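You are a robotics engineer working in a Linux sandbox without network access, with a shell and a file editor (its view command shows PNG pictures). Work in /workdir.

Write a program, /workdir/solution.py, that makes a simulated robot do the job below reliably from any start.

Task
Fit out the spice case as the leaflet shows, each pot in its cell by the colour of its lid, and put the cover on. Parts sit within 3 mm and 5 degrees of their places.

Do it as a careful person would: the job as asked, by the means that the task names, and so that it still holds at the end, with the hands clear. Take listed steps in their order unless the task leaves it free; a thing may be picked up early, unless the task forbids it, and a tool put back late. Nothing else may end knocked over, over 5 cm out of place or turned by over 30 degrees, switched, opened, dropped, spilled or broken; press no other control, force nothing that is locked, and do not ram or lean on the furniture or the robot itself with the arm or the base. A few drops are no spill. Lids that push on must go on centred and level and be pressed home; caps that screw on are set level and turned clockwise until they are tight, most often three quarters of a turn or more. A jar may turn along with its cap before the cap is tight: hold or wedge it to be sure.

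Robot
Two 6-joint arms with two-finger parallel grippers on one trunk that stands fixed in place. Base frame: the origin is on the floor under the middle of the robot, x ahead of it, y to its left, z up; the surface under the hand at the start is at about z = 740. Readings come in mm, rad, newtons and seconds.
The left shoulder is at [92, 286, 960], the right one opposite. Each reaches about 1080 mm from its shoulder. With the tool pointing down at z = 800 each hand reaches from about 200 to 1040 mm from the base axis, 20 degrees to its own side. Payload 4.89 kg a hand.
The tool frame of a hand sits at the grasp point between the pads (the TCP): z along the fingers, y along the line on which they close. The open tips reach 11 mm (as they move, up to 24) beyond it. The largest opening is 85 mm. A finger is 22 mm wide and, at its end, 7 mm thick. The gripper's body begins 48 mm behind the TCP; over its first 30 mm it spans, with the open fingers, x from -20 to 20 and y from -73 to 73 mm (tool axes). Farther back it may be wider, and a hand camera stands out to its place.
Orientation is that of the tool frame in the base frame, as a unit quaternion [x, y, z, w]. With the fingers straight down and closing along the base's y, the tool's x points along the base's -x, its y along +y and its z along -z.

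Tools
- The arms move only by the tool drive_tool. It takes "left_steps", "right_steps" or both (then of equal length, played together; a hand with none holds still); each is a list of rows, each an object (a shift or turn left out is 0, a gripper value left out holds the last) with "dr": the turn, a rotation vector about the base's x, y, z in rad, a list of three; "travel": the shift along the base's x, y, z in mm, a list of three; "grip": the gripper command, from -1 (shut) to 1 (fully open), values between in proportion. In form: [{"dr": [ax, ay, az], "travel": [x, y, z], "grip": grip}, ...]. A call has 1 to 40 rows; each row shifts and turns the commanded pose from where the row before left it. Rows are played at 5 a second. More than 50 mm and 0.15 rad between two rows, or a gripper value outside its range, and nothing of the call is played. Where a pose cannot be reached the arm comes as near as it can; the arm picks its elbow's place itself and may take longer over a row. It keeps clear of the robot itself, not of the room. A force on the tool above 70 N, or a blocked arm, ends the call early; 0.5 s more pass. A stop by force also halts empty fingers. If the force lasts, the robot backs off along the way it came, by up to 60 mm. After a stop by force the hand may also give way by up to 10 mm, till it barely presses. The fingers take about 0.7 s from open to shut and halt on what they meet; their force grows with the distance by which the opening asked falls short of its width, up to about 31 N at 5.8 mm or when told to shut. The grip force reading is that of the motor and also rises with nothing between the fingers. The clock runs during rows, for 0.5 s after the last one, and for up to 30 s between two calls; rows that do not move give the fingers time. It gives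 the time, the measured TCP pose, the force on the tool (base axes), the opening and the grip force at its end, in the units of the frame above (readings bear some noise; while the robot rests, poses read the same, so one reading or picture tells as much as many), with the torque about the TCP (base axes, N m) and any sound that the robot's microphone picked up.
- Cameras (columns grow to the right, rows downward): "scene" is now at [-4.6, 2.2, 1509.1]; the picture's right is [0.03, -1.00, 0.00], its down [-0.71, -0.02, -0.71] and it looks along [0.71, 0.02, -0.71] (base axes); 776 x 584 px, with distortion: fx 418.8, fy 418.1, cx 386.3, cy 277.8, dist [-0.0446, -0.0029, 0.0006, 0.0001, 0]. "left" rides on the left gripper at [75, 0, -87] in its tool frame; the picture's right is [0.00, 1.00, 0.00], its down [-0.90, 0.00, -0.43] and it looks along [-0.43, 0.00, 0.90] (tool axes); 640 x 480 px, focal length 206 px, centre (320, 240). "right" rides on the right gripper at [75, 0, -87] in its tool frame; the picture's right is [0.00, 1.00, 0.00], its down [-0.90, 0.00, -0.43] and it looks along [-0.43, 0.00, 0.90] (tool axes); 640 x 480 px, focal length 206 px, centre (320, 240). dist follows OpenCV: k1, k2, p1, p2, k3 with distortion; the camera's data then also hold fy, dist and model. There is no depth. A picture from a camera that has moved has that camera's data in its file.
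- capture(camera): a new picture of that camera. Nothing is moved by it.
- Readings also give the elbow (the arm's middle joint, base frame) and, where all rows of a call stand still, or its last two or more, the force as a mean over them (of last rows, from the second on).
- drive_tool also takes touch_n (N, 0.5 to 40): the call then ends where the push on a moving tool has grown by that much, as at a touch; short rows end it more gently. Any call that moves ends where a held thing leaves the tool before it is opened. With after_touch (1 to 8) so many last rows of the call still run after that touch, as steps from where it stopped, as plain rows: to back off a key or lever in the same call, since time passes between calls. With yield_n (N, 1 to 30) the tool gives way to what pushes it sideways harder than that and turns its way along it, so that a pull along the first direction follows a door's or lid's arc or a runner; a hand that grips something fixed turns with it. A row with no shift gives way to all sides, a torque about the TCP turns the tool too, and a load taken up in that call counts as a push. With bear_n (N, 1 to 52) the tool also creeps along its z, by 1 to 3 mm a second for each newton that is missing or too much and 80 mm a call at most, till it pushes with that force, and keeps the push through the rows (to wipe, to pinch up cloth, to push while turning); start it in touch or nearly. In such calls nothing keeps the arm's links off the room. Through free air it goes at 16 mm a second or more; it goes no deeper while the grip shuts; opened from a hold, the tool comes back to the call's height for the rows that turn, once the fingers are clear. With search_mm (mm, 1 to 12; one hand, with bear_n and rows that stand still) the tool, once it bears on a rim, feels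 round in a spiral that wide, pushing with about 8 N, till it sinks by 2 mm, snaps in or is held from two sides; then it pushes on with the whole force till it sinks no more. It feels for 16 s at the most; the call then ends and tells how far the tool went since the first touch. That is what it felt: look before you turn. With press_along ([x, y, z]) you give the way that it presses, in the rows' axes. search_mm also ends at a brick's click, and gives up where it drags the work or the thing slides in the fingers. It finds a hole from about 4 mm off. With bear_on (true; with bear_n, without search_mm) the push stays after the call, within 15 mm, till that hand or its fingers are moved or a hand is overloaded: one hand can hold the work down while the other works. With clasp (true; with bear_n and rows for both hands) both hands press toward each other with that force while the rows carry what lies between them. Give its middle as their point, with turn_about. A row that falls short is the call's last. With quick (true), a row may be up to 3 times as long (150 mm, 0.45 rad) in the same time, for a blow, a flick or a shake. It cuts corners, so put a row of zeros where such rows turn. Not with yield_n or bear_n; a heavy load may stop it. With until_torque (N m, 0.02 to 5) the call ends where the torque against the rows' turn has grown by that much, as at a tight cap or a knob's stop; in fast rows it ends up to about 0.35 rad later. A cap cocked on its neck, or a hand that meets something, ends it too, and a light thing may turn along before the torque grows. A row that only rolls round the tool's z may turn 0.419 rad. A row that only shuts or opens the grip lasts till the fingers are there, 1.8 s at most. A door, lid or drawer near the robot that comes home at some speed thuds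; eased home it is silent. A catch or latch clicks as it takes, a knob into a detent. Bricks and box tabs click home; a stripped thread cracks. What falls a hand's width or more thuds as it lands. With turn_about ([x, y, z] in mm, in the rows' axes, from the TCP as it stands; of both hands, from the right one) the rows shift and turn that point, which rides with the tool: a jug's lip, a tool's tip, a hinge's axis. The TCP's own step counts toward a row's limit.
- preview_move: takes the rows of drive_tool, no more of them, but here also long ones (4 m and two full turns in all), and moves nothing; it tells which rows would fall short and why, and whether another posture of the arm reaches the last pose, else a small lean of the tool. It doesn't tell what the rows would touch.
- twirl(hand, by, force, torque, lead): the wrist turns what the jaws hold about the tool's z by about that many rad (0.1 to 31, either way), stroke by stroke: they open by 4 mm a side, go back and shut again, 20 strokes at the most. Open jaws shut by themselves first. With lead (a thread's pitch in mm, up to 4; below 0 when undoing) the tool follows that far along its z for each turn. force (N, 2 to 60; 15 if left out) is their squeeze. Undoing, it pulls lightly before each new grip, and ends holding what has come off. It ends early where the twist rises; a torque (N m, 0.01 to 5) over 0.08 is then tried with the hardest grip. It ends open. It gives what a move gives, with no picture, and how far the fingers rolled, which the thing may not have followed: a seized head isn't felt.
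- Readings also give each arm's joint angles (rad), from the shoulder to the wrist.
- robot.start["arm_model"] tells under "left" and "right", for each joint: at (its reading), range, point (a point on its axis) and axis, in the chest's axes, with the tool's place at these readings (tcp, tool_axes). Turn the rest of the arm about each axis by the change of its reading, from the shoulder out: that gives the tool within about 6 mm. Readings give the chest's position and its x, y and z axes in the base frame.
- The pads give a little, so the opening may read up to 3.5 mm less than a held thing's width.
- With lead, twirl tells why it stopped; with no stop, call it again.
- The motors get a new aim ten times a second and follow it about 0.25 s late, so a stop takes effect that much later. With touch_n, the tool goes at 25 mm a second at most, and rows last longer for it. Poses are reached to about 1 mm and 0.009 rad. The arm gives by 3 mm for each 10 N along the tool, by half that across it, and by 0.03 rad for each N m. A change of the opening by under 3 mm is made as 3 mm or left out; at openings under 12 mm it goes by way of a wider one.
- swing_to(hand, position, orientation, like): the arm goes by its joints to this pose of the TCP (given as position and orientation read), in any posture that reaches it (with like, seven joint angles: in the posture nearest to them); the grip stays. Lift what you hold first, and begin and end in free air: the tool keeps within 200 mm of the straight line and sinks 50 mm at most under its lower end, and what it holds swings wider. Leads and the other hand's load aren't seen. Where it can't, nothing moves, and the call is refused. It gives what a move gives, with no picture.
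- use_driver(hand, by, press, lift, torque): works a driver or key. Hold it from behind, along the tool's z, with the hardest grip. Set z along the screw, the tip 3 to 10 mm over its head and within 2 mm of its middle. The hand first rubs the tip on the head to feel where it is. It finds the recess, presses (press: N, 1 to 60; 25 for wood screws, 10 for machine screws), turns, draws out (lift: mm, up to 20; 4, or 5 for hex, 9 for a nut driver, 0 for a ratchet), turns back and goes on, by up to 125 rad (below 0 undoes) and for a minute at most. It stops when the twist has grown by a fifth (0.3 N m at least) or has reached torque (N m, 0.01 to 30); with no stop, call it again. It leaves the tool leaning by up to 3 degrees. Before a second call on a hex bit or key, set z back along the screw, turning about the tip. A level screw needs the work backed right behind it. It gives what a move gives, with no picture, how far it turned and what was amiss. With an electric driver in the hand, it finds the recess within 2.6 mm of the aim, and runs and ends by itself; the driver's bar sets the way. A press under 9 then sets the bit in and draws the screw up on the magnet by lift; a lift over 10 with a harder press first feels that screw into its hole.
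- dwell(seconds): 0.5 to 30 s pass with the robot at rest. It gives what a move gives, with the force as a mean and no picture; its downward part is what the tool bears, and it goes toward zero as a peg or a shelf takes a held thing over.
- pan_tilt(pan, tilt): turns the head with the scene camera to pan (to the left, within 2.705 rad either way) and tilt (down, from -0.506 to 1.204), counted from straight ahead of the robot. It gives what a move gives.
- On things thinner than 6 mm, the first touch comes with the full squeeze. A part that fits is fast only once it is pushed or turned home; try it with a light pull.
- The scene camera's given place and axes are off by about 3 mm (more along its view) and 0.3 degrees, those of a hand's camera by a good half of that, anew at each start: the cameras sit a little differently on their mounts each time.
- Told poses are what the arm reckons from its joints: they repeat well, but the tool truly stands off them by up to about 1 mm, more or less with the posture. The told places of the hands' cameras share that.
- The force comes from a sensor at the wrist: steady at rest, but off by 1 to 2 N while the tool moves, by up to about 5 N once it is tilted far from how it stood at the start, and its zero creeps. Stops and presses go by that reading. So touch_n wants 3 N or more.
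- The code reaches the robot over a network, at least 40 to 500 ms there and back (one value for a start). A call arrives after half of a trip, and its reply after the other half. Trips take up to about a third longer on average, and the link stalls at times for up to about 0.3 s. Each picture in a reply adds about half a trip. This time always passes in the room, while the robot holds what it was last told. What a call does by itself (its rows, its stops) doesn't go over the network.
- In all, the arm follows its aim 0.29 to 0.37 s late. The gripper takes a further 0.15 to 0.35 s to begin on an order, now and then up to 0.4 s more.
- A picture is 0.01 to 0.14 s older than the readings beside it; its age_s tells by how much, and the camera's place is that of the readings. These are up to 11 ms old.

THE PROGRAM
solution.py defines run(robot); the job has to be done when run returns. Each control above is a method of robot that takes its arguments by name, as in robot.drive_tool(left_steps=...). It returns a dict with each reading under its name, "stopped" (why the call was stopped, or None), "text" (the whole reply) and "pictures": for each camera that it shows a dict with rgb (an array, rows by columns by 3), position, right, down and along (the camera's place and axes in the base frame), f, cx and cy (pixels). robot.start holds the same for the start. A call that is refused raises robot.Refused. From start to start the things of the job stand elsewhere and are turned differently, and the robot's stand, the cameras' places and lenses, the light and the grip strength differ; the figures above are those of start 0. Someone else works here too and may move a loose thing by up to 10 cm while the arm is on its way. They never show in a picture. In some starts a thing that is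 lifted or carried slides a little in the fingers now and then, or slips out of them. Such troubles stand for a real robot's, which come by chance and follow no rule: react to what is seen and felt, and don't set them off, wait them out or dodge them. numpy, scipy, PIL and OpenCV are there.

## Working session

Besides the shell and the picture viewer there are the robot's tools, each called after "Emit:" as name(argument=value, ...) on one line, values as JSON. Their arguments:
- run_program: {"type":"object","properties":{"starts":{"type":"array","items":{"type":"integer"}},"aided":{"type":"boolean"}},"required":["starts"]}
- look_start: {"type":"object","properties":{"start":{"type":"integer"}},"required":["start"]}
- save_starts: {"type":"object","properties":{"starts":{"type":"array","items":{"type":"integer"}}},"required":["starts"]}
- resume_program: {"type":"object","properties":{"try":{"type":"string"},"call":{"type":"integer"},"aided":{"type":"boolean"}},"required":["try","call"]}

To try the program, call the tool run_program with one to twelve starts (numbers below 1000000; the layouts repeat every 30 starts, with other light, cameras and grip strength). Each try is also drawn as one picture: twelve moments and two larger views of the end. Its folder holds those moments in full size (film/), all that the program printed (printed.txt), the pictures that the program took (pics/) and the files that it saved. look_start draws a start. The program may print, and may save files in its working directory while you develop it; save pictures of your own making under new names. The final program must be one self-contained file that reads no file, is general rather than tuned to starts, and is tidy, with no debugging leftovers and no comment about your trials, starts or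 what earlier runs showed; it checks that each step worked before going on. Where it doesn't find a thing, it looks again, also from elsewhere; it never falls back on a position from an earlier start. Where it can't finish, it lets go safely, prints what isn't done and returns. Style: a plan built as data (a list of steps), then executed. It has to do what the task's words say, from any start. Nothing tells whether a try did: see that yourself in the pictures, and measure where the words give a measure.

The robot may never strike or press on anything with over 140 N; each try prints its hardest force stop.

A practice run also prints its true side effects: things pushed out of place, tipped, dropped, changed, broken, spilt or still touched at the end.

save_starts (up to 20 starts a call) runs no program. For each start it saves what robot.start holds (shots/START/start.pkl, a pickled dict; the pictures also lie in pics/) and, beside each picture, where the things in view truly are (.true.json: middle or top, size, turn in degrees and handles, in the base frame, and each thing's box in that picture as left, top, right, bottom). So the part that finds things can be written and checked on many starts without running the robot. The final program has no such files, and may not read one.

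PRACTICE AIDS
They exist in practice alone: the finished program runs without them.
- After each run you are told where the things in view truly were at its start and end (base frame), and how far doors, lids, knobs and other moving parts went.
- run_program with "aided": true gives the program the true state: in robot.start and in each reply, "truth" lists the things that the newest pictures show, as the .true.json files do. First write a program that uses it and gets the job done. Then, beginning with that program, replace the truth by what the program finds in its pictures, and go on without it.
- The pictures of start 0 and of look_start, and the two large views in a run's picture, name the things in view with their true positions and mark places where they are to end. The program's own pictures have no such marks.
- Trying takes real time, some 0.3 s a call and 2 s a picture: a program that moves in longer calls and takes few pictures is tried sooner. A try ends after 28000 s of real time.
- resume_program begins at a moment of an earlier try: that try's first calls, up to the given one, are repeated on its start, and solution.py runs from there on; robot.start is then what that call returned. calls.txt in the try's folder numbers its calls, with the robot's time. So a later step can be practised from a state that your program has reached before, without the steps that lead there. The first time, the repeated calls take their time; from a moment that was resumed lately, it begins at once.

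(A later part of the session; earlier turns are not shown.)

```bash
cd /workdir && cat src/3_arm.py && sed -n 1,330p src/4_job.py
```

```text
# ---------------------------------------------------------------- moving
# A hand's frame is its tool frame turned upright: z points back up the fingers, x away from the
# camera, and the fingers close along y.

UPRIGHT = np.diag([-1.0, 1.0, -1.0, 1.0])
FAST, STEADY, SLOW, CREEP = 45, 22, 12, 3     # mm a row
CLEAR = TABLE + 96                            # whatever is carried passes above this
HOVER = TABLE + 125                           # the empty hand travels above this


class Trouble(Exception):
    """Something went wrong that a fresh look and another try may mend."""


def fingertip(opening):
    """How far the fingers reach beyond the grasp point."""
    return np.interp(opening, (24, 40, 60, 85), (24, 22.5, 19, 11))


def tip_points(opening):
    return list(product((-11, 0, 11), (-opening / 2 - 5, opening / 2 + 5), [2 - fingertip(opening)]))


def hand_points(opening):
    """Points on the outside of fingers, knuckles, body and camera."""
    tip, inner = -fingertip(opening), opening / 2
    profile = [(0, 0), (7, 0), (0, 15), (9, 15), (0, 37), (14, 37), (33, 45)]
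    points = [(x, side * (inner + y), tip + z)
              for (y, z), x, side in product(profile, (-11, 0, 11), (-1, 1))]
    points += product((-20, 20), (-70, -35, 0, 35, 70), (48, 63, 78))
    points += product((-42, 42), (-30, 0, 30), (80, 100, 120))
    return np.array(points + list(product((-95, -55), (-22, 0, 22), (75, 105))))


def rows_through(poses):
    """Rows from pose to pose, in the robot's steps of 0.1 mm and 0.01 degrees so that no
    remainders add up."""
    turns = [np.zeros(3)] + [turn_between(start, end) for start, end in zip(poses, poses[1:])]
    turns = np.radians(np.diff(np.degrees(np.cumsum(turns, 0)).round(2), axis=0))
    shifts = np.diff(np.array(poses)[:, :3, 3].round(1), axis=0)
    return [{"travel": shift, "dr": turn} for shift, turn in zip(shifts.tolist(), turns.tolist())]


class Arm:
    def __init__(self, robot, side, readings):
        self.robot, self.side, self.readings = robot, side, readings
        model = robot.start["arm_model"][side]
        joints, across = np.array(model["point"]), np.array(model["axis"][1])
        flat = joints - np.outer(joints @ across, across)
        self.shoulder = joints[0] + robot.start["chest position"]
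        self.offset = (model["tcp"] - joints[0]) @ across
        self.length = norm(flat[3] - flat[1]) + norm(flat[4] - flat[3])
        self.wrist = (joints[6] - joints[5]) @ model["axis"][5]
        self.tool = (model["tcp"] - joints[5]) @ model["tool_axes"][2]
        self.home = pose(330, self.shoulder[1] * 1.2, TABLE + 260)
        self.hand = self.read_hand()
        self.aim = self.hand                  # the pose that the arm was last told
        self.camera_poses = []                # its camera's, in the hand's frame
        self.mount = np.zeros(6)              # how its camera truly sits, against what is told
        self.held = None                      # the thing in the fingers
        self.first_grip = self.grip = None    # its pose in the hand when it was taken, and now

    def read_hand(self):
        tool = pose(*self.readings[self.side + "_position"])
        tool[:3, :3] = Rotation.from_quat(self.readings[self.side + "_orientation"]).as_matrix()
        return tool @ UPRIGHT

    def note_camera(self, camera):
        """Take the hand's pose from that of its camera, which is told more finely."""
        self.camera_poses.append(inv(self.read_hand()) @ camera)
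        self.hand = camera @ inv(np.mean(self.camera_poses, 0))

    def hold(self, thing, place):
        """Note that a thing is in the fingers, and where it is."""
        self.held, thing.pose, thing.fitted = thing, place, False
        self.first_grip = self.grip = inv(self.hand) @ place

    @property
    def opening(self):
        return self.readings[self.side + "_grip_width"]

    @property
    def force(self):
        return np.array(self.readings[self.side + "_wrist_force"])

    @property
    def moment(self):
        return np.array(self.readings[self.side + "_moment"])

    def posture(self, hand):
        """The heading of the arm, the length that it has to spare, and the twist of its wrist."""
        x, y, z = hand[:3, 3] + self.tool * hand[:3, 2] - self.shoulder
        out = np.sqrt(max(x * x + y * y - self.offset ** 2, 1.0))
        heading = np.arctan2(y, x) - np.arctan2(self.offset, out)
        ahead = np.array([np.cos(heading), np.sin(heading), 0])
        link = unit(np.cross((-ahead[1], ahead[0], 0), hand[:3, 2]))
        spare = self.length - norm(out * ahead + (0, 0, z) - abs(self.wrist) * link)
        twist = np.arctan2(-link @ hand[:3, 1], link @ hand[:3, 0])
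        return np.degrees(heading), spare, np.degrees(twist)

    def reaches(self, hand, margin=6.0):
        _, spare, twist = self.posture(hand)
        return margin < spare < self.length - 160 and abs(twist) < 155

    def within_reach(self, hand, margin=2.0):
        """The pose, drawn toward the shoulder as far as is needed to reach it."""
        for _ in range(8):
            lack = margin - self.posture(hand)[1]
            if lack > 0:
                hand = shifted(hand, *lack * unit(self.shoulder[:2] - hand[:2, 3]))
        return hand

    def path(self, start, end, pace):
        """Poses along a straight move that turns the wrist the way its joint allows."""
        def numbers(hand):
            yaw, pitch, roll = Rotation.from_matrix(hand[:3, :3]).as_euler("ZYX", degrees=True)
            heading = self.posture(hand)[0]
            return np.array([*hand[:3, 3], heading + wrap(yaw - heading), pitch, roll])

        first, last = numbers(start), numbers(end)
        count = int(max(norm((last - first)[:3]) / pace, norm((last - first)[3:]) / 7)) + 1
        return [self.within_reach(pose(*row)) for row in np.linspace(first, last, count + 1)[1:]]

    def drive(self, rows, **options):
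        try:
            reply = self.robot.drive_tool(**{self.side + "_steps": rows}, **options)
        except self.robot.Refused as refusal:
            raise Trouble(f"the {self.side} arm refused a move: {refusal}") from refusal
        self.readings.update(reply)
        self.hand = self.read_hand()
        if self.held:
            self.held.pose = self.hand @ self.grip
            if self.opening < 3 or "left the" in (reply["stopped"] or ""):
                lost, self.held, self.aim = self.held, None, self.hand
                lost.lose()
                raise Trouble(f"the {lost.name} slipped out of the fingers")
        return reply["stopped"]

    def move(self, *waypoints, pace=FAST, opening=None, touch=None, settle=0, **options):
        """Go through the waypoints.  With touch (N), return whether a touch ended the move."""
        poses = [self.aim]
        for waypoint in waypoints:
            poses += self.path(poses[-1], waypoint, pace)
        poses += poses[-1:] * settle
        rows = rows_through(poses)
        if opening is not None:
            rows[0]["grip"] = opening / 42.5 - 1
        if touch:
            options["touch_n"] = touch
        stopped = None
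        while rows and not stopped:
            stopped = self.drive(rows[:40], **options)
            del rows[:40]
        self.aim = self.stopping_place(poses) if stopped else poses[-1]
        astray = norm((self.hand - self.aim)[:3, 3])
        touched = bool(stopped and touch and "as was asked" in stopped)
        if astray > 4 and not touched:
            self.aim = self.hand
        if (stopped or astray > 8) and not touched:
            raise Trouble(stopped or f"the {self.side} arm fell short of its aim")
        return touched

    def stopping_place(self, poses):
        """The pose on a path that lies nearest to the hand."""
        here, nearest = self.hand, []
        for start, end in zip(poses, poses[1:]):
            step = np.concatenate([(end - start)[:3, 3], 100 * turn_between(start, end)])
            gone = np.concatenate([(here - start)[:3, 3], 100 * turn_between(start, here)])
            step *= np.clip(gone @ step / max(step @ step, 1e-9), 0, 1)
            place = nudge(step / (1, 1, 1, 100, 100, 100), start[:3, 3]) @ start
            nearest.append((norm(gone - step), place))
        return min(nearest, key=lambda pair: pair[0])[1]

    def set_opening(self, opening):
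        self.drive([{"grip": min(opening, 85) / 42.5 - 1}])

    def grasp(self, hand, width):
        """Ease the open fingers to a pose, and shut them on something of a width."""
        opening = self.opening
        if self.move(hand, pace=5, touch=5):
            raise Trouble("the fingers met something on their way")
        self.set_opening(0)
        if abs(self.opening - width) > 3.6:
            self.set_opening(max(opening, self.opening + 8))
            raise Trouble("the fingers did not get hold of it")

    def travel(self, target, opening=None):
        """Take the empty hand to a pose, over everything on the table."""
        if self.aim[2, 3] < HOVER - 15:
            self.move(shifted(self.aim, z=HOVER - self.aim[2, 3]), pace=STEADY)
        self.move(self.within_reach(target), opening=opening, settle=2)

    def park(self):
        if norm((self.aim - self.home)[:3, 3]) > 20:
            self.travel(self.home)


# ---------------------------------------------------------------- the job

LEAFLET = (("red", "orange", "yellow", "green"),       # the lids from above, back row first
           ("teal", "blue", "purple", "pink"),
           ("brown", "black", "grey", "white"))
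LEAFLET_FOOT = 90                                      # how far beyond the table's middle it stands


@dataclass
class Grip:
    """How the fingers take hold of one kind of part."""
    width: float                # between the fingers
    opening: float              # of the fingers as they come down
    tips: float                 # the height on the part that the fingertips reach down to
    turns: tuple                # the turns that leave it the same
    places: tuple               # where along it the fingers may take it after a fall
    tilts: tuple                # and how the hand may then be tilted

    def hand(self, x, turn, tilt):
        """The hand's pose in the part's frame."""
        pads = pose(x, 0, self.tips + 8 + abs(tilt) / 10, turn, tilt)
        return pads @ pose(z=fingertip(self.width) - 8)


@dataclass
class Handling(Grip):
    """How one kind of part is gripped and brought home."""
    seatings: tuple             # the turns in which it may be put into the case
    easy_tilt: float            # the tilt for reach beyond which a change of hands is better
    most_tilt: float
    length: float               # half of it, where its ends have to meet the case
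    entry: float                # how far over its seat it begins to engage
    clearance: float            # by how much it may be off there
    home: float                 # from how far over its seat nothing can stop it any more
    play: tuple                 # how far it may have shifted in the fingers
    ledge: tuple = (0, 0)       # how far inward and back from its place it rests without going in
    catches: tuple = ()         # heights over its seat at which it may catch, and if by its sides

    @property
    def pivot(self):
        return 0, 0, self.tips + 12


ALONG = (0, -20, 20, -40, 40, -60, 60, -75, 75, -95, 95)
DIVIDER = dict(width=8, opening=22, tips=14, places=ALONG, tilts=(0, -20, 20), clearance=0.5,
               home=6, play=(8, 0.4, 3, 0.003, 0.04, 0.005))
HANDLING = {
    "long divider": Handling(
        turns=(0, 180), seatings=(0, 180), easy_tilt=20, most_tilt=35, length=105, entry=44,
        ledge=(0, 10), catches=((44, True), (36, True), (28, False)), **DIVIDER),
    "short divider": Handling(
        turns=(0,), seatings=(0,), easy_tilt=17, most_tilt=30, length=81, entry=36,
        ledge=(11, -10), catches=((36, True), (28, False), (18, False)), **DIVIDER),
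    "pot": Handling(
        width=42, opening=56, tips=43, turns=tuple(range(0, 360, 15)), places=(0,),
        tilts=(0, -20, 20, -45, 45, 60), seatings=(45, 135, 225, 315), easy_tilt=10, most_tilt=25,
        length=0, entry=36, clearance=1.2, home=22, play=(4, 0.7, 3, 0.003, 0.01, 1e-4)),
    "tube": Handling(
        width=24, opening=36, tips=7, turns=(0, 180), places=ALONG, tilts=(0,), seatings=(0, 180),
        easy_tilt=10, most_tilt=35, length=75, entry=14, clearance=1.0, home=5,
        play=(10, 1, 3, 1e-4, 0.03, 0.01)),
    "cover": Handling(
        width=28, opening=50, tips=52, turns=(0, 180), places=(0,), tilts=(0,), seatings=(0, 180),
        easy_tilt=10, most_tilt=20, length=110, entry=8, clearance=0.7, home=2.5,
        play=(3, 1, 3, 0.01, 0.03, 0.05)),
}
# Further grips after a fall, each with the frame that it is given in and the attitude in which
# the thing is then laid on the table.
LYING_GRIPS = {
    "lying pot": (
        (Grip(42, 55, 8, (0, 180), (0, -19, 19), (0, -25, 25, -45, 45)), pose(), pose()),
        (Grip(66, 79, 8, (90, 270), (0,), (0,)), pose(), pose())),
    "flat divider": (
        (Grip(36, 48, -10, (0, 180), ALONG, (0,)), pose(), pose()),
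        (Grip(36, 46, 1.5, (0, 180), ALONG, (0,)), pose(), pose()),
        (Grip(8, 22, 18, (0, 180), ALONG, (0,)), pose(0, 18, 4, roll=90), pose(z=15, roll=-55))),
}


@dataclass
class Step:
    part: str
    place: np.ndarray           # in the case's frame


def build_plan():
    """The leaflet's steps in their order."""
    plan = [Step("long divider", pose(0, y, FLOOR)) for y in LONG_SLOTS]
    plan += [Step("short divider", pose(x, 18.75, FLOOR, 90)) for x in SHORT_SLOTS]
    plan += [Step(colour + " pot", pose(x, y, FLOOR))
             for y, row in zip(CELL_ROWS, LEAFLET) for x, colour in zip(CELL_COLUMNS, row)]
    return plan + [Step("tube", pose(0, TUBE_ROW, CRADLE)), Step("cover", pose(0, 0, RIM))]


@dataclass
class Carry:
    """One way to take a thing from where it is to a place."""
    arm: Arm
    width: float
    opening: float
    pick: np.ndarray            # the hand's pose in the thing's frame
    hold: np.ndarray            # the same once the fingers have squared it up
    turn: float = 0.0           # which of its like turns that frame is given
    seating: float = 0.0        # the turn in which it is put down
    cost: float = 0.0
    attitude: np.ndarray = None     # how the thing is laid down, if this is no grip from its top
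    spot: np.ndarray = None         # where it is laid, if it cannot be righted from this grip


def at_height(matrix, z):
    return shifted(matrix, z=z - matrix[2, 3])


def backed_off(hand, way):
    """A hand's pose raised so that its fingers slide along what is between them."""
    across = hand[:3, 1]
    return shifted(hand, *way * unit((0, 0, 1) - across[2] * across))


def hover_over(thing):
    return max(HOVER, thing.pose[2, 3] + 95)


class Bench:
    """The robot, and what it knows of the things on the table."""

    def __init__(self, robot, plan):
        self.robot = robot
        readings = dict(robot.start)
        self.arms = [Arm(robot, side, readings) for side in ("left", "right")]
        shapes = {shape.kind: shape for shape in (
            long_divider_shape(), short_divider_shape(), tube_shape(), cover_shape())}
        shapes.update({colour + " pot": pot_shape(colour) for colour in LID_COLOURS})
        self.shapes, self.case = shapes, Thing("case", case_shape())
        self.parts = [Thing(step.part, shapes[step.part]) for step in plan]
        head = robot.start["pictures"]["scene"]
        eye, along = np.asarray(head["position"]), np.asarray(head["along"])
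        self.table = table_top(eye + along * (TABLE - eye[2]) / along[2], 300, 800, 0)
        self.head_mount = np.zeros(6)
        self.overview = []                    # the views of the last survey
        self.vacated = []                     # where the held thing could be put back

    @property
    def things(self):
        return [thing for thing in [self.case] + self.parts if thing.pose is not None]

    def take_over(self, arm):
        """Give one arm the room over the table."""
        for other in self.arms:
            if other is not arm:
                other.park()

    def look(self, arm=None):
        """A new view from a hand, or from the head."""
        camera = arm.side if arm else "scene"
        picture = self.robot.capture(camera=camera)["pictures"][camera]
        if not arm:
            return View(picture, self.table, self.head_mount)
        view = View(picture, self.table, arm.mount, arm.opening)
        arm.note_camera(view.told)
        return view

    def look_from(self, arm, hand, opening=None):
        self.take_over(arm)
        arm.travel(hand, opening)
        return self.look(arm)

    def look_round(self, arm, hand):
        """Views of what is beneath a hand's pose from three sides."""
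        heading = arm.posture(hand)[0]
        return [self.look_from(arm, pose(*hand[:3, 3], heading + turn), 85)
                for turn in (-105, 0, 105)]

    def nearest_arm(self, place):
        return min(self.arms, key=lambda arm: norm(arm.shoulder - place[:3, 3]))

    # ------------------------------------------------------------ finding things

    def find_case(self):
        """Find table and case, and learn from the case how each camera truly sits."""
        self.take_over(None)
        scene = self.look()
        self.table = find_table(scene, self.table.pose[:2, 3]) or self.table
        score, guess = search([scene], self.case.shape, TABLE, self.table.pose[:2, 3], 600, step=4)[0]
        if score < 0.15:
            raise Trouble("the case is not in sight")
        self.case.inspected = False
        for arm in sorted(self.arms, key=lambda arm: norm(arm.shoulder - guess[:3, 3])):
            high = pose(*guess[:2, 3], HOVER + 70, arm.posture(guess)[0], -12)
            views = [self.look_from(arm, high, 85)]
            views += self.look_round(arm, at_height(high, HOVER - 12))
            if not self.case.inspected:
                self.face_case(views, guess)
            self.case.pose = at_height(self.case.pose, TABLE)
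            fit(views, self.case, reaches=(8, 5, 3, 2, 2, 2), calibrate=True)
            if min(fit([view], self.case, play=[1e-4] * 6, reaches=(2,)) for view in views) < 0.6:
                arm.mount[:] = 0
                raise Trouble("the views of the case do not agree")
            guess = self.case.pose
        rough = Thing("case", self.case.shape, self.case.pose)
        if fit([scene], rough, reaches=(8, 5, 3, 2)) > 0.4:
            error = (self.case.pose - rough.pose)[:3, 3]
            self.head_mount[:3] += error @ scene.camera[:3, :3]

    def face_case(self, views, guess):
        """Settle which side of the case is its front, by its proportions and its slots."""
        place = search(views, self.case.shape, TABLE, guess[:2, 3], 130, step=2)[0][1]
        ranking = []
        for turn in (0, 90, 180, 270):
            self.case.pose = place @ pose(yaw=turn)
            support = fit(views[:1], self.case, reaches=(8, 5, 3, 2))
            ranking.append((slot_darkness(views, self.case.pose) + support, self.case.pose))
        ranking = best_first(ranking)
        if ranking[0][0] < ranking[1][0] + 0.05:
            raise Trouble("it is not clear which side of the case is its front")
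        self.case.pose, self.case.inspected = ranking[0][1], True

    def is_covered(self, below=CLEAR - 25):
        """Whether the cover is over the case; by default, so low that their edges run together."""
        return any(part.name == "cover" and part.covers(self.case.pose[:3, 3])
                   and part.pose[2, 3] < below for part in self.things)

    def track_case(self, *views):
        """Bring the case, and what sits in it, up to date with new views."""
        if self.is_covered():
            return True
        case, before = self.case, self.case.pose
        fitted = [part for part in self.parts if part.fitted]
        dividers = [part for part in fitted if "divider" in part.name and not self.is_covered(np.inf)]

        def attempt(start):
            case.move_to(at_height(start, TABLE), fitted)
            start, hiding = case.pose, [thing for thing in self.things if thing not in dividers]
            support = fit(views, case, hiding[1:], (3, 3, 0.3, 1e-4, 1e-4, 0.02), riders=dividers)
            found = case.pose
            case.move_to(start, dividers)
            return support, found

        support, found = attempt(before)
        if support < 0.7:
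            yaws = yaw_of(before) + np.arange(-40, 41, 2.0)
            guess = search(views, case.shape, TABLE, before[:2, 3], 140, yaws, 2)[0][1]
            support, found = max((support, found), attempt(guess), key=lambda pair: pair[0])
        case.move_to(found if support > 0.5 else before, fitted)
        return support > 0.5

    def survey(self, shift):
        """Look over the whole table with all cameras and find every part that is still loose."""
        x, y = self.table.pose[:2, 3]
        views = []
        for arm, (back, out) in product(self.arms, ((250, 130), (80, 320), (250, 430))):
            aside = np.sign(arm.shoulder[1]) * out + shift
            hand = pose(x - back - abs(shift) / 3, y + aside, TABLE + 290, pitch=-8)
            views.append(self.look_from(arm, hand, 85))
        self.take_over(None)
        self.overview = views + [self.look()]
        if not self.track_case(*views):
            raise Trouble("the case is not where it was")
        loose = [part for part in self.parts if not part.fitted]
        plain = [part for part in loose if not part.misses and not part.is_stray]
        for part in loose:
            part.lose()
            part.shape, part.inspected = self.shapes[part.name], False
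        self.pick_out(plain, 0.25)
        self.pick_out(plain, 0.2)
        for part in sorted(loose, key=plain.__contains__):
            if part.pose is None:
                self.seek(part)
        self.pick_out(loose, 0.1)

    def pick_out(self, parts, least):
        """Find in the overview those of some parts that stand upright and show with some merit."""
        def way_gone(part, seen):
            return np.inf if part.last_seen is None else norm((seen.pose - part.last_seen)[:3, 3])

        def claimant(seen):
            alike = [part for part in parts if part.pose is None and part.shape is seen.shape]
            return min(alike, key=lambda part: way_gone(part, seen), default=None)

        missing, found = [part.shape for part in parts if part.pose is None], []
        for shape in dict.fromkeys(missing):
            for merit, seen in sightings(self.overview, shape, self.table.pose[:2, 3], 680,
                                         2 * missing.count(shape) + 1, self.things, step=3, reach=3):
                unmoved = way_gone(claimant(seen), seen) < 6
                if merit + 0.12 * unmoved > least:
                    found.append((merit + unmoved, seen))
        for _, seen in best_first(found):
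            if claimant(seen) and self.has_room(seen, self.things):
                claimant(seen).pose = seen.pose

    def strays(self, views, part, centre, radius, count, step, reach):
        """Where and how a missing part may lie, by some views; each sighting with its merit."""
        others = self.things
        alike = [other for other in others if other.shape.tone is part.shape.tone]
        views, shape = [view.without(alike) for view in views], self.shapes[part.name].stray
        found = stray_sightings(views, shape, centre[:2, 3], radius, count, others, step, reach)
        return [(merit, seen) for merit, seen in found if merit > 0.1 and self.has_room(seen, others)]

    def hunches(self, part):
        """Places that are worth a close look for a missing part, the likeliest first."""
        if part.last_seen is not None:
            yield part.last_seen
        for centre, radius in (part.last_seen, 200), (self.table.pose, 680):
            if centre is not None:
                for _, seen in self.strays(self.overview, part, centre, radius, 5, 4, 3):
                    yield seen.pose

    def seek(self, part):
        """Find a part that may lie anyhow, by looking closely wherever it might be."""
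        part.lose()
        visited, found = [], [(0.2, None)]
        for place in self.hunches(part):
            while len(visited) < 6 and all(apart(place, other) > 50 for other in visited):
                visited.append(place)
                over = pose(min(place[0, 3], self.table.pose[0, 3]), place[1, 3], HOVER + 35)
                views = self.look_round(self.nearest_arm(place), over)
                for merit, seen in self.strays(views, part, place, 110, 3, 2.5, 5)[:1]:
                    if apart(seen.pose, place) <= 50:
                        found = best_first(found + [(merit, seen)])
                    place = seen.pose
            if found[0][0] > 0.27:
                break
        if found[0][1]:
            self.adopt(part, found[0][1])

    def adopt(self, part, seen):
        """Take a sighting for a part; what nearly stands in the usual way, or lies flat, does so."""
        stray, plain = seen.shape, self.shapes[part.name]
        part.shape, part.pose, part.inspected = stray, seen.pose, True
        rests = [(plain, stray.standing, level) for level in plain.levels] + [(stray, pose(), 0)]
```

```bash
cd /workdir && sed -n 331,700p src/4_job.py
```

```text
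        for shape, frame, level in () if self.case.covers(seen.pose[:3, 3]) else rests:
            place = pose(z=TABLE + level, yaw=yaw_of(seen.pose @ frame)) @ inv(frame)
            x, y, _ = apply(seen.pose, stray.pivot) - apply(place, stray.pivot)
            resting = Thing(part.name, stray, shifted(place, x, y))
            if (slant_of(seen.pose @ frame) < (12 if plain.period else 22)
                    and np.abs(resting.spine - seen.spine)[:, 2].max() < 5):
                part.shape, part.pose, part.inspected = shape, resting.pose @ frame, shape is stray
                return

    def has_room(self, thing, others):
        """Whether a thing can be where it is seen: over the table, not afloat, clear of others."""
        borne = thing.pose[2, 3] < TABLE + 32 or any(o.covers(thing.spine).any() for o in others)
        return (borne and self.table.covers(thing.pose[:3, 3])
                and not any(overlap(thing, other) for other in others))

    def confirm(self, views, thing):
        """Measure a loose thing in close views; look round it if it is no longer there."""
        shape, others = thing.shape, [other for other in self.things if other is not thing]
        near = yaw_of(thing.pose) + np.arange(-6, 7, 1.5) if shape.period else None
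        rounds = (12 * len(views), len(views), 1, near), (140, 4, 2, None)
        if thing.is_stray:
            play, rounds = (*(3 - 2.5 * np.abs(thing.pose[2, :3])), 0.02, 0.02, 0.02), ()
            if fit(views, thing, others, play, (6, 3, 2, 2), shape.pivot) > 0.35:
                return
        levels = sorted(np.add(TABLE, shape.levels), key=lambda z: abs(z - thing.pose[2, 3]))
        for radius, count, step, yaws in rounds:
            for merit, seen in sightings(views, shape, thing.pose[:2, 3], radius, count, others,
                                         step, 8, yaws, levels[:len(views)]):
                unmoved = norm((seen.pose - thing.pose)[:3, 3]) < 3
                if merit + 0.06 * unmoved > 0.16 and self.has_room(seen, others):
                    turn = yaw_of(seen.pose) - yaw_of(thing.pose)
                    thing.pose = seen.pose @ pose(yaw=wrap(turn, shape.period or 1e-6) - turn)
                    return
        thing.misses += (thing.pose,)
        thing.lose()
        raise Trouble(f"the {thing.name} is not where it was")

    def inspect(self, thing):
        """See from the side how high a long thing lies, which way up, and which way round."""
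        arm = self.nearest_arm(thing.pose)
        heading = arm.posture(thing.pose)[0]
        yaw = heading + wrap(yaw_of(thing.pose) + 90 - heading, 180)
        over = pose(*thing.pose[:2, 3], hover_over(thing), yaw)
        tilt = pose(pitch=0 if arm.reaches(over) else -15)
        views = [self.look_from(arm, over @ pose(-50) @ tilt)]
        for back in (0, -140):
            views.append(self.look_from(arm, over @ pose(-back) @ tilt))
            self.confirm(views, thing)
            turned_round = Thing(thing.name, thing.shape, thing.pose @ pose(yaw=180))
            upside_down, verdict = thing.as_stray(180), 1
            if "divider" in thing.name:
                if evidence(views, thing, (upside_down, thing.as_stray()), self.things) > 0.5:
                    return self.adopt(thing, upside_down)
            if thing.name == "short divider":
                verdict = evidence(views, thing, (thing, turned_round), self.things)
            if abs(verdict) > 0.5:
                thing.pose, thing.inspected = (thing if verdict > 0 else turned_round).pose, True
                return None
        thing.misses += (thing.pose,)
        raise Trouble("the ends of a short divider cannot be told apart")

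    # ------------------------------------------------------------ choosing how

    def seen_through(self, points):
        """The share of some points behind which a view of the survey shows the bare table."""
        return np.max([bare_table(view.colours(points)) * view.shows(points)
                       for view in self.overview], 0).mean()

    def has_way(self, thing, shift, margin):
        """Whether the room that a thing would newly take up after a shift is free."""
        points = apply(thing.pose, thing.shape.footprint) + shift
        fresh = points[thing.distance(points) > 3]
        return not len(fresh) or (
            all(other.distance(fresh).min() > margin for other in self.things if other is not thing)
            and (fresh[:, 2].min() > TABLE + 55 or self.seen_through(fresh) > 0.9))

    def room(self, hand, opening, thing):
        """The least gap between a hand at a pose and all things but one."""
        points = apply(hand, hand_points(opening))
        return min([other.distance(points).min() for other in self.things
                    if other is not thing and apart(other.pose, hand) < 320], default=50)

    def allows(self, arm, hand, opening, thing):
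        """Whether an arm can come down to a pose, clear of the things, the table and, where
        the hand is tilted, the leaflet on the far half of the table."""
        camera, wrist = apply(hand, [(-95, 0, 75), (0, 0, 150)])
        return (camera[2] > TABLE + 30 and wrist[0] < max(hand[0, 3] + 30, self.table.pose[0, 3] + LEAFLET_FOOT)
                and arm.reaches(hand, 10) and arm.reaches(shifted(hand, z=100))
                and apply(hand, hand_points(opening))[:, 2].min() > TABLE
                and self.room(hand, opening, thing) > 1)

    def ledge(self, how, goal):
        """Where, beside its place, a part can rest on top of the case."""
        place, (inward, back) = inv(self.case.pose) @ goal, how.ledge
        return self.case.pose @ at_height(shifted(place, -np.copysign(inward, place[0, 3] - 1), back), LINER)

    def plan_carry(self, arm, thing, start, goal, seatings):
        """The plainest grip with which an arm can take a thing at start and put it at goal."""
        how = HANDLING[thing.shape.kind]
        flips = (0, 180) if len(how.turns) == 1 else (0,)
        leans = (0, -4, 4, -8, 8) if "divider" in thing.name else (0,)

        def strain(hand, part):
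            raised = shifted(hand, z=CLEAR - part[2, 3])
            if not (arm.reaches(hand) and arm.reaches(raised)):
                return np.inf
            _, spare, twist = arm.posture(raised)
            return (twist / 100) ** 2 + ramp(spare, 20, 0)

        best, stops = None, (goal, self.ledge(how, goal))
        for tilt in sorted(range(-how.most_tilt, how.most_tilt + 1, 5), key=abs):
            for flip in flips:
                if best and best.cost < abs(tilt):
                    return best
                hold = how.hand(0, flip, tilt)
                put_cost, seating = min((max(strain(at @ pose(yaw=turn) @ hold, at) for at in stops), turn)
                                        for turn in seatings)
                for turn, lean in product(how.turns, leans) if put_cost < np.inf else ():
                    pick = pose(z=5, roll=lean) @ pose(z=-5) @ hold
                    hand = start @ pose(yaw=turn) @ pick
                    cost = abs(tilt) + 4 * abs(lean) + put_cost + strain(hand, start)
                    if cost < (best.cost if best else np.inf):
                        gap = self.room(hand, how.opening, thing)
                        cost += 12 * ramp(gap, 14, 0) ** 2
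                        if gap > 1.5 + 2 * len(thing.misses) and cost < (best.cost if best else np.inf):
                            best = Carry(arm, how.width, how.opening, pick, hold, turn, seating, cost)
        return best

    def best_carry(self, thing, start, goal, seatings):
        ways = [self.plan_carry(arm, thing, start, goal, seatings) for arm in self.arms]
        return min(filter(None, ways), key=lambda way: way.cost, default=None)

    def free_spots(self, thing):
        """Places on the bare table, in easy reach of both arms, where a thing can stand."""
        step = 4
        grid = square_grid(self.table.pose[:2, 3], 700, step)
        ground = np.dstack([grid, np.full(grid.shape[:2], TABLE + 10)])
        planes = [view.level(grid, TABLE) for view in self.overview]
        bare = np.max([bare_table(cv2.blur(rgb, (2, 2))) * seen for rgb, seen in planes], 0) > 0.5
        bare &= self.table.covers(ground, -25) & (grid[..., 0] < self.table.pose[0, 3] + LEAFLET_FOOT)
        for other in self.things:
            bare &= ~other.covers(ground, 3)
        room = step * cv2.distanceTransform(np.uint8(bare), cv2.DIST_L2, 5)
        farthest = np.max([norm(grid - arm.shoulder[:2], axis=-1) for arm in self.arms], 0)
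        extent, is_round, spots = thing.shape.extent, thing.shape.kind == "pot", []
        for yaw in (0,) if is_round else range(0, 180, 15):
            ground_plan = np.abs(square_grid((0, 0), norm(extent), step) @ pose(yaw=yaw)[:2, :2])
            gap = cv2.erode(room, np.uint8((ground_plan <= extent).all(-1)))
            gap = np.minimum(gap, room - 20)
            merit = np.where(gap > 6, np.minimum(gap, 35) - 0.3 * np.maximum(farthest - 850, 0)
                             - 0.02 * norm(grid - self.case.pose[:2, 3], axis=-1), -np.inf)
            for _ in range(8 if is_round else 2):
                peak = np.unravel_index(merit.argmax(), merit.shape)
                if merit[peak] > -50:
                    spots.append((merit[peak], pose(*grid[peak], TABLE, yaw)))
                merit[norm(grid - grid[peak], axis=-1) < 40] = -np.inf
        return [spot for _, spot in best_first(spots)]

    def plan_relay(self, thing, goal, limit):
        """A carry to a spot from which the other arm takes the thing on more easily."""
        how = HANDLING[thing.shape.kind]
        for spot in self.free_spots(thing)[:8]:
            first = self.best_carry(thing, thing.pose, spot, how.turns)
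            second = self.best_carry(thing, spot, goal, how.seatings)
            if first and second and first.arm is not second.arm and second.cost < limit:
                return first, spot
        return None

    # ------------------------------------------------------------ handling things

    def pick_up(self, thing, carry):
        """Grip a thing and lift it clear.  Returns False if it turns out to have been moved."""
        arm = carry.arm
        expected = thing.pose = thing.pose @ pose(yaw=carry.turn)
        over = at_height(expected @ carry.pick, hover_over(thing))
        self.confirm([self.look_from(arm, over, carry.opening)], thing)
        hand = thing.pose @ carry.pick
        if (apart(expected, thing.pose) > 8 or norm(turn_between(expected, thing.pose)) > 0.15
                or not arm.reaches(hand, 2)):
            thing.inspected = False
            return False
        poised = backed_off(hand, max(32, over[2, 3] - 25 - hand[2, 3]))
        arm.move(poised, pace=SLOW)
        thing.misses += (hand,)
        try:
            arm.grasp(hand, carry.width)
        except Trouble:
            arm.move(poised, pace=SLOW)
            raise
        thing.misses = ()
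        self.vacated = [thing.pose] if thing.pose[2, 3] < TABLE + RACK - 3 else []
        off = (inv(thing.pose) @ arm.hand - carry.pick)[:3, 3] * (1 - np.abs(carry.hold[:3, 1]))
        arm.hold(thing, arm.hand @ inv(shifted(carry.hold, *off)))
        return True

    def way_up(self, thing):
        """The shifts that raise a thing to the height of travel.  From the table's edge it is
        drawn in as soon as there is room."""
        foot, shift = apply(thing.pose, thing.shape.footprint), np.zeros(3)
        inward = np.array([(9, 0, 0), (7, 7, 0), (7, -7, 0)])
        for rise in np.linspace(0, CLEAR - thing.pose[2, 3], 10)[1:]:
            shift = np.array([*shift[:2], rise])
            yield shift
            while shift[0] < 70 and not self.table.covers(foot + shift - (55, 0, 0)).all():
                steps = [step for step in inward if self.has_way(thing, shift + 1.6 * step, 5)]
                if not steps:
                    break
                shift = shift + steps[0]
                yield shift

    def bring_over(self, arm, goal):
        """Carry the held thing over a place; long things turn only on the robot's side of it."""
        if arm.held.pose[2, 3] < CLEAR - 10:
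            arm.move(*(shifted(arm.aim, *shift) for shift in self.way_up(arm.held)), pace=SLOW)
        target = at_height(goal, CLEAR) @ inv(arm.grip)
        waypoints = [target]
        if arm.held.shape.extent[0] > 50 and apart(arm.aim, target) > 50:
            limit = self.case.pose[0, 3] - 30
            waypoints[:0] = [shifted(end, x=min(limit - end[0, 3], 0)) for end in (arm.aim, target)]
        arm.move(*waypoints, pace=STEADY, settle=2)

    def measure_held(self, arm, view, squared=False):
        """See how a thing sits in the fingers; unless just squared, it may have slid or swung."""
        thing, how = arm.held, HANDLING[arm.held.shape.kind]
        taken = arm.hand @ arm.first_grip

        def attempt(start, play, doubt):
            thing.pose = start
            foot = [Thing("foot", pot_foot_shape(), start)] if thing.shape.kind == "pot" else []
            support = fit([view], thing, (), play, (12, 6, 3, 2, 2), how.pivot, foot)
            return support - doubt - 0.15 * (thing.pose[2, 3] > taken[2, 3] + 2.5), thing.pose

        ranking = [attempt(taken, np.multiply(how.play, (1, 1, 0.1, 1, 0.1, 1)), 0)]
        if not squared and ranking[0][0] < 0.9:
            for slide, swing in product((0, 5, 10, 15, 20), (0, -7, 7)):
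                start = turned(shifted(taken, z=-slide), how.pivot, pitch=swing)
                ranking.append(attempt(start, how.play, 0.1 + 0.005 * abs(swing)))
        support, place = max(ranking, key=lambda pair: pair[0])
        if support > 0.35:
            arm.grip = inv(arm.hand) @ place
        thing.pose = arm.hand @ arm.grip
        if support <= 0.35:
            raise Trouble(f"the {thing.name} does not sit in the fingers as it should")

    def measure_swing(self, arm):
        """By how much the held thing has swung in the fingers since it was last measured."""
        held = arm.held
        probe = Thing(held.name, held.shape, held.pose)
        fit([self.look(arm)], probe, (), (1e-4, 0.3, 1e-4, 1e-4, 0.1, 0.003), (6, 3, 2),
            HANDLING[held.shape.kind].pivot)
        return np.degrees(turn_between(held.pose, probe.pose) @ held.pose[:3, 1])

    def allow_for_slide(self, arm, top):
        """A held thing that touches down higher than the top beneath it has slid by that much."""
        if arm.held.pose[2, 3] > top + 2.5:
            arm.hold(arm.held, at_height(arm.held.pose, top))

    def square_up(self, arm, ledge):
        """Press a divider on top of the case, so that it sits level and at a known height."""
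        thing = arm.held
        arm.move(at_height(ledge, CLEAR - 20) @ inv(arm.grip), pace=SLOW)
        if not arm.move(shifted(ledge, z=-9) @ inv(arm.grip), pace=CREEP, touch=9):
            raise Trouble(f"the {thing.name} did not meet the case")
        slope = np.degrees(np.arcsin(thing.pose[2, 0]))
        level = turned(thing.pose, HANDLING[thing.shape.kind].pivot, pitch=slope)
        arm.hold(thing, at_height(level, ledge[2, 3]))
        arm.move(shifted(ledge, z=16) @ inv(arm.grip), pace=SLOW, settle=1)

    def line_up(self, arm, target):
        """Bring the held thing to a pose, making up for what the arm falls short by."""
        how = HANDLING[arm.held.shape.kind]
        wanted = target @ inv(arm.grip)
        arm.move(wanted, pace=CREEP, settle=3)
        for tolerance in how.clearance * np.array([0.5, 0.5, 0.6, 0.7, 0.8, 1.0]):
            miss = inv(target) @ arm.held.pose
            askew = abs(miss[1, 0]) * how.length > 2 * tolerance
            if np.abs(miss[:2, 3]).max() < tolerance and not askew:
                break
            x, y = 0.5 * (target - arm.held.pose)[:2, 3]
            aim = nudge(np.array([x, y, 0, 0, 0, -0.5 * miss[1, 0] * askew]), wanted[:3, 3]) @ arm.aim
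            arm.move(shifted(aim, z=2), aim, pace=CREEP, settle=3)

    def feel_in(self, arm, goal):
        """Lower a divider a little past each edge that can catch it.  A caught end pushes back
        or swings up.  Returns that end (1 or -1; 0 for none) and whether its side was caught."""
        free_force, free_moment = arm.force, arm.moment
        for height, sideways in HANDLING[arm.held.shape.kind].catches:
            drop = arm.held.pose[2, 3] - (goal[2, 3] + height - 5)
            stopped = arm.move(shifted(arm.aim, z=-drop), pace=CREEP, touch=14, settle=4)
            tipping = (arm.moment - free_moment) @ goal[:3, 1]
            swing = self.measure_swing(arm) if arm.held.name == "long divider" else 0
            if stopped or (arm.force - free_force)[2] + 10 * abs(tipping) > 3 or abs(swing) > 1.3:
                return (1 if 10 * tipping + swing < 0 else -1), sideways
        return 0, False

    def lower(self, arm, goal):
        """Lower the held thing till it rests on something; returns its height over the goal."""
        arm.move(shifted(arm.aim, z=goal[2, 3] - arm.held.pose[2, 3] - 6), pace=CREEP, touch=6)
        return arm.held.pose[2, 3] - goal[2, 3]

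    def let_go(self, arm):
        width = arm.opening
        arm.held = None
        arm.set_opening(width + 9)
        free = backed_off(arm.aim, 30)
        arm.move(free, at_height(free, max(HOVER, free[2, 3] + 10)), pace=SLOW, settle=1)

    def set_down(self, arm, spot):
        thing = arm.held
        self.bring_over(arm, spot)
        if not thing.is_stray:
            with suppress(Trouble):
                self.measure_held(arm, self.look(arm))
        arm.move(at_height(spot, CLEAR - 5) @ inv(arm.grip), pace=SLOW)
        blocked = arm.move(shifted(spot, z=8) @ inv(arm.grip), pace=5, touch=4)
        if blocked or self.lower(arm, spot) > 5:
            raise Trouble(f"something is in the way where the {thing.name} was to stand")
        self.let_go(arm)

    def sight(self, arm, squared=False):
        """Measure the held thing and the case in one picture; tells if the case has kept still."""
        if self.is_covered():
            return True
        view, before = self.look(arm), self.case.pose
        self.measure_held(arm, view, squared)
        if not self.track_case(view):
            raise Trouble("the case is not where it was")
        return apart(before, self.case.pose) < 6

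    def come_down(self, arm, place):
        """Bring the held thing to just over its place, both measured anew; returns that place."""
        how = HANDLING[arm.held.shape.kind]
        for _ in range(5):
            self.bring_over(arm, self.case.pose @ place)
            if not self.sight(arm):
                continue
            goal = self.case.pose @ place
            if how.catches:
                self.square_up(arm, self.ledge(how, goal))
            else:
                arm.move(at_height(goal, CLEAR - 10) @ inv(arm.grip), pace=SLOW)
            if arm.move(shifted(goal, z=how.entry + 8) @ inv(arm.grip), pace=5, touch=4):
                self.allow_for_slide(arm, goal[2, 3] + how.entry)
            elif self.sight(arm, squared=bool(how.catches)):
                return self.case.pose @ place
        raise Trouble(f"the {arm.held.name} does not come down to its place")

    def slot_in(self, arm, place):
        """Work a divider into its slots, aiming each new try away from what caught the last."""
        how = HANDLING[arm.held.shape.kind]
        along, aside = 0.0, {-1: 0.0, 1: 0.0}
        sidesteps = {end: cycle((0.7, -0.7, 1.4, -1.4, 0)) for end in aside}
        for _ in range(9):
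            goal = self.come_down(arm, place)
            twist = np.degrees((aside[1] - aside[-1]) / (2 * how.length))
            self.line_up(arm, goal @ pose(along, (aside[1] + aside[-1]) / 2, how.entry + 3, twist))
            end, sideways = self.feel_in(arm, goal)
            if sideways:
                aside[end] = next(sidesteps[end])
            elif end:
                along -= 0.6 * end
            elif self.lower(arm, goal) < 2:
                return
        raise Trouble(f"the {arm.held.name} does not go home")

    def set_in(self, arm, place):
        """Set the held thing into its place, trying a little to each side if it catches."""
        thing, how = arm.held, HANDLING[arm.held.shape.kind]
        for shift in (0, 0), (0, 0), (0, 1), (0, -1), (1, 0), (-1, 0):
            goal = self.come_down(arm, place)
```

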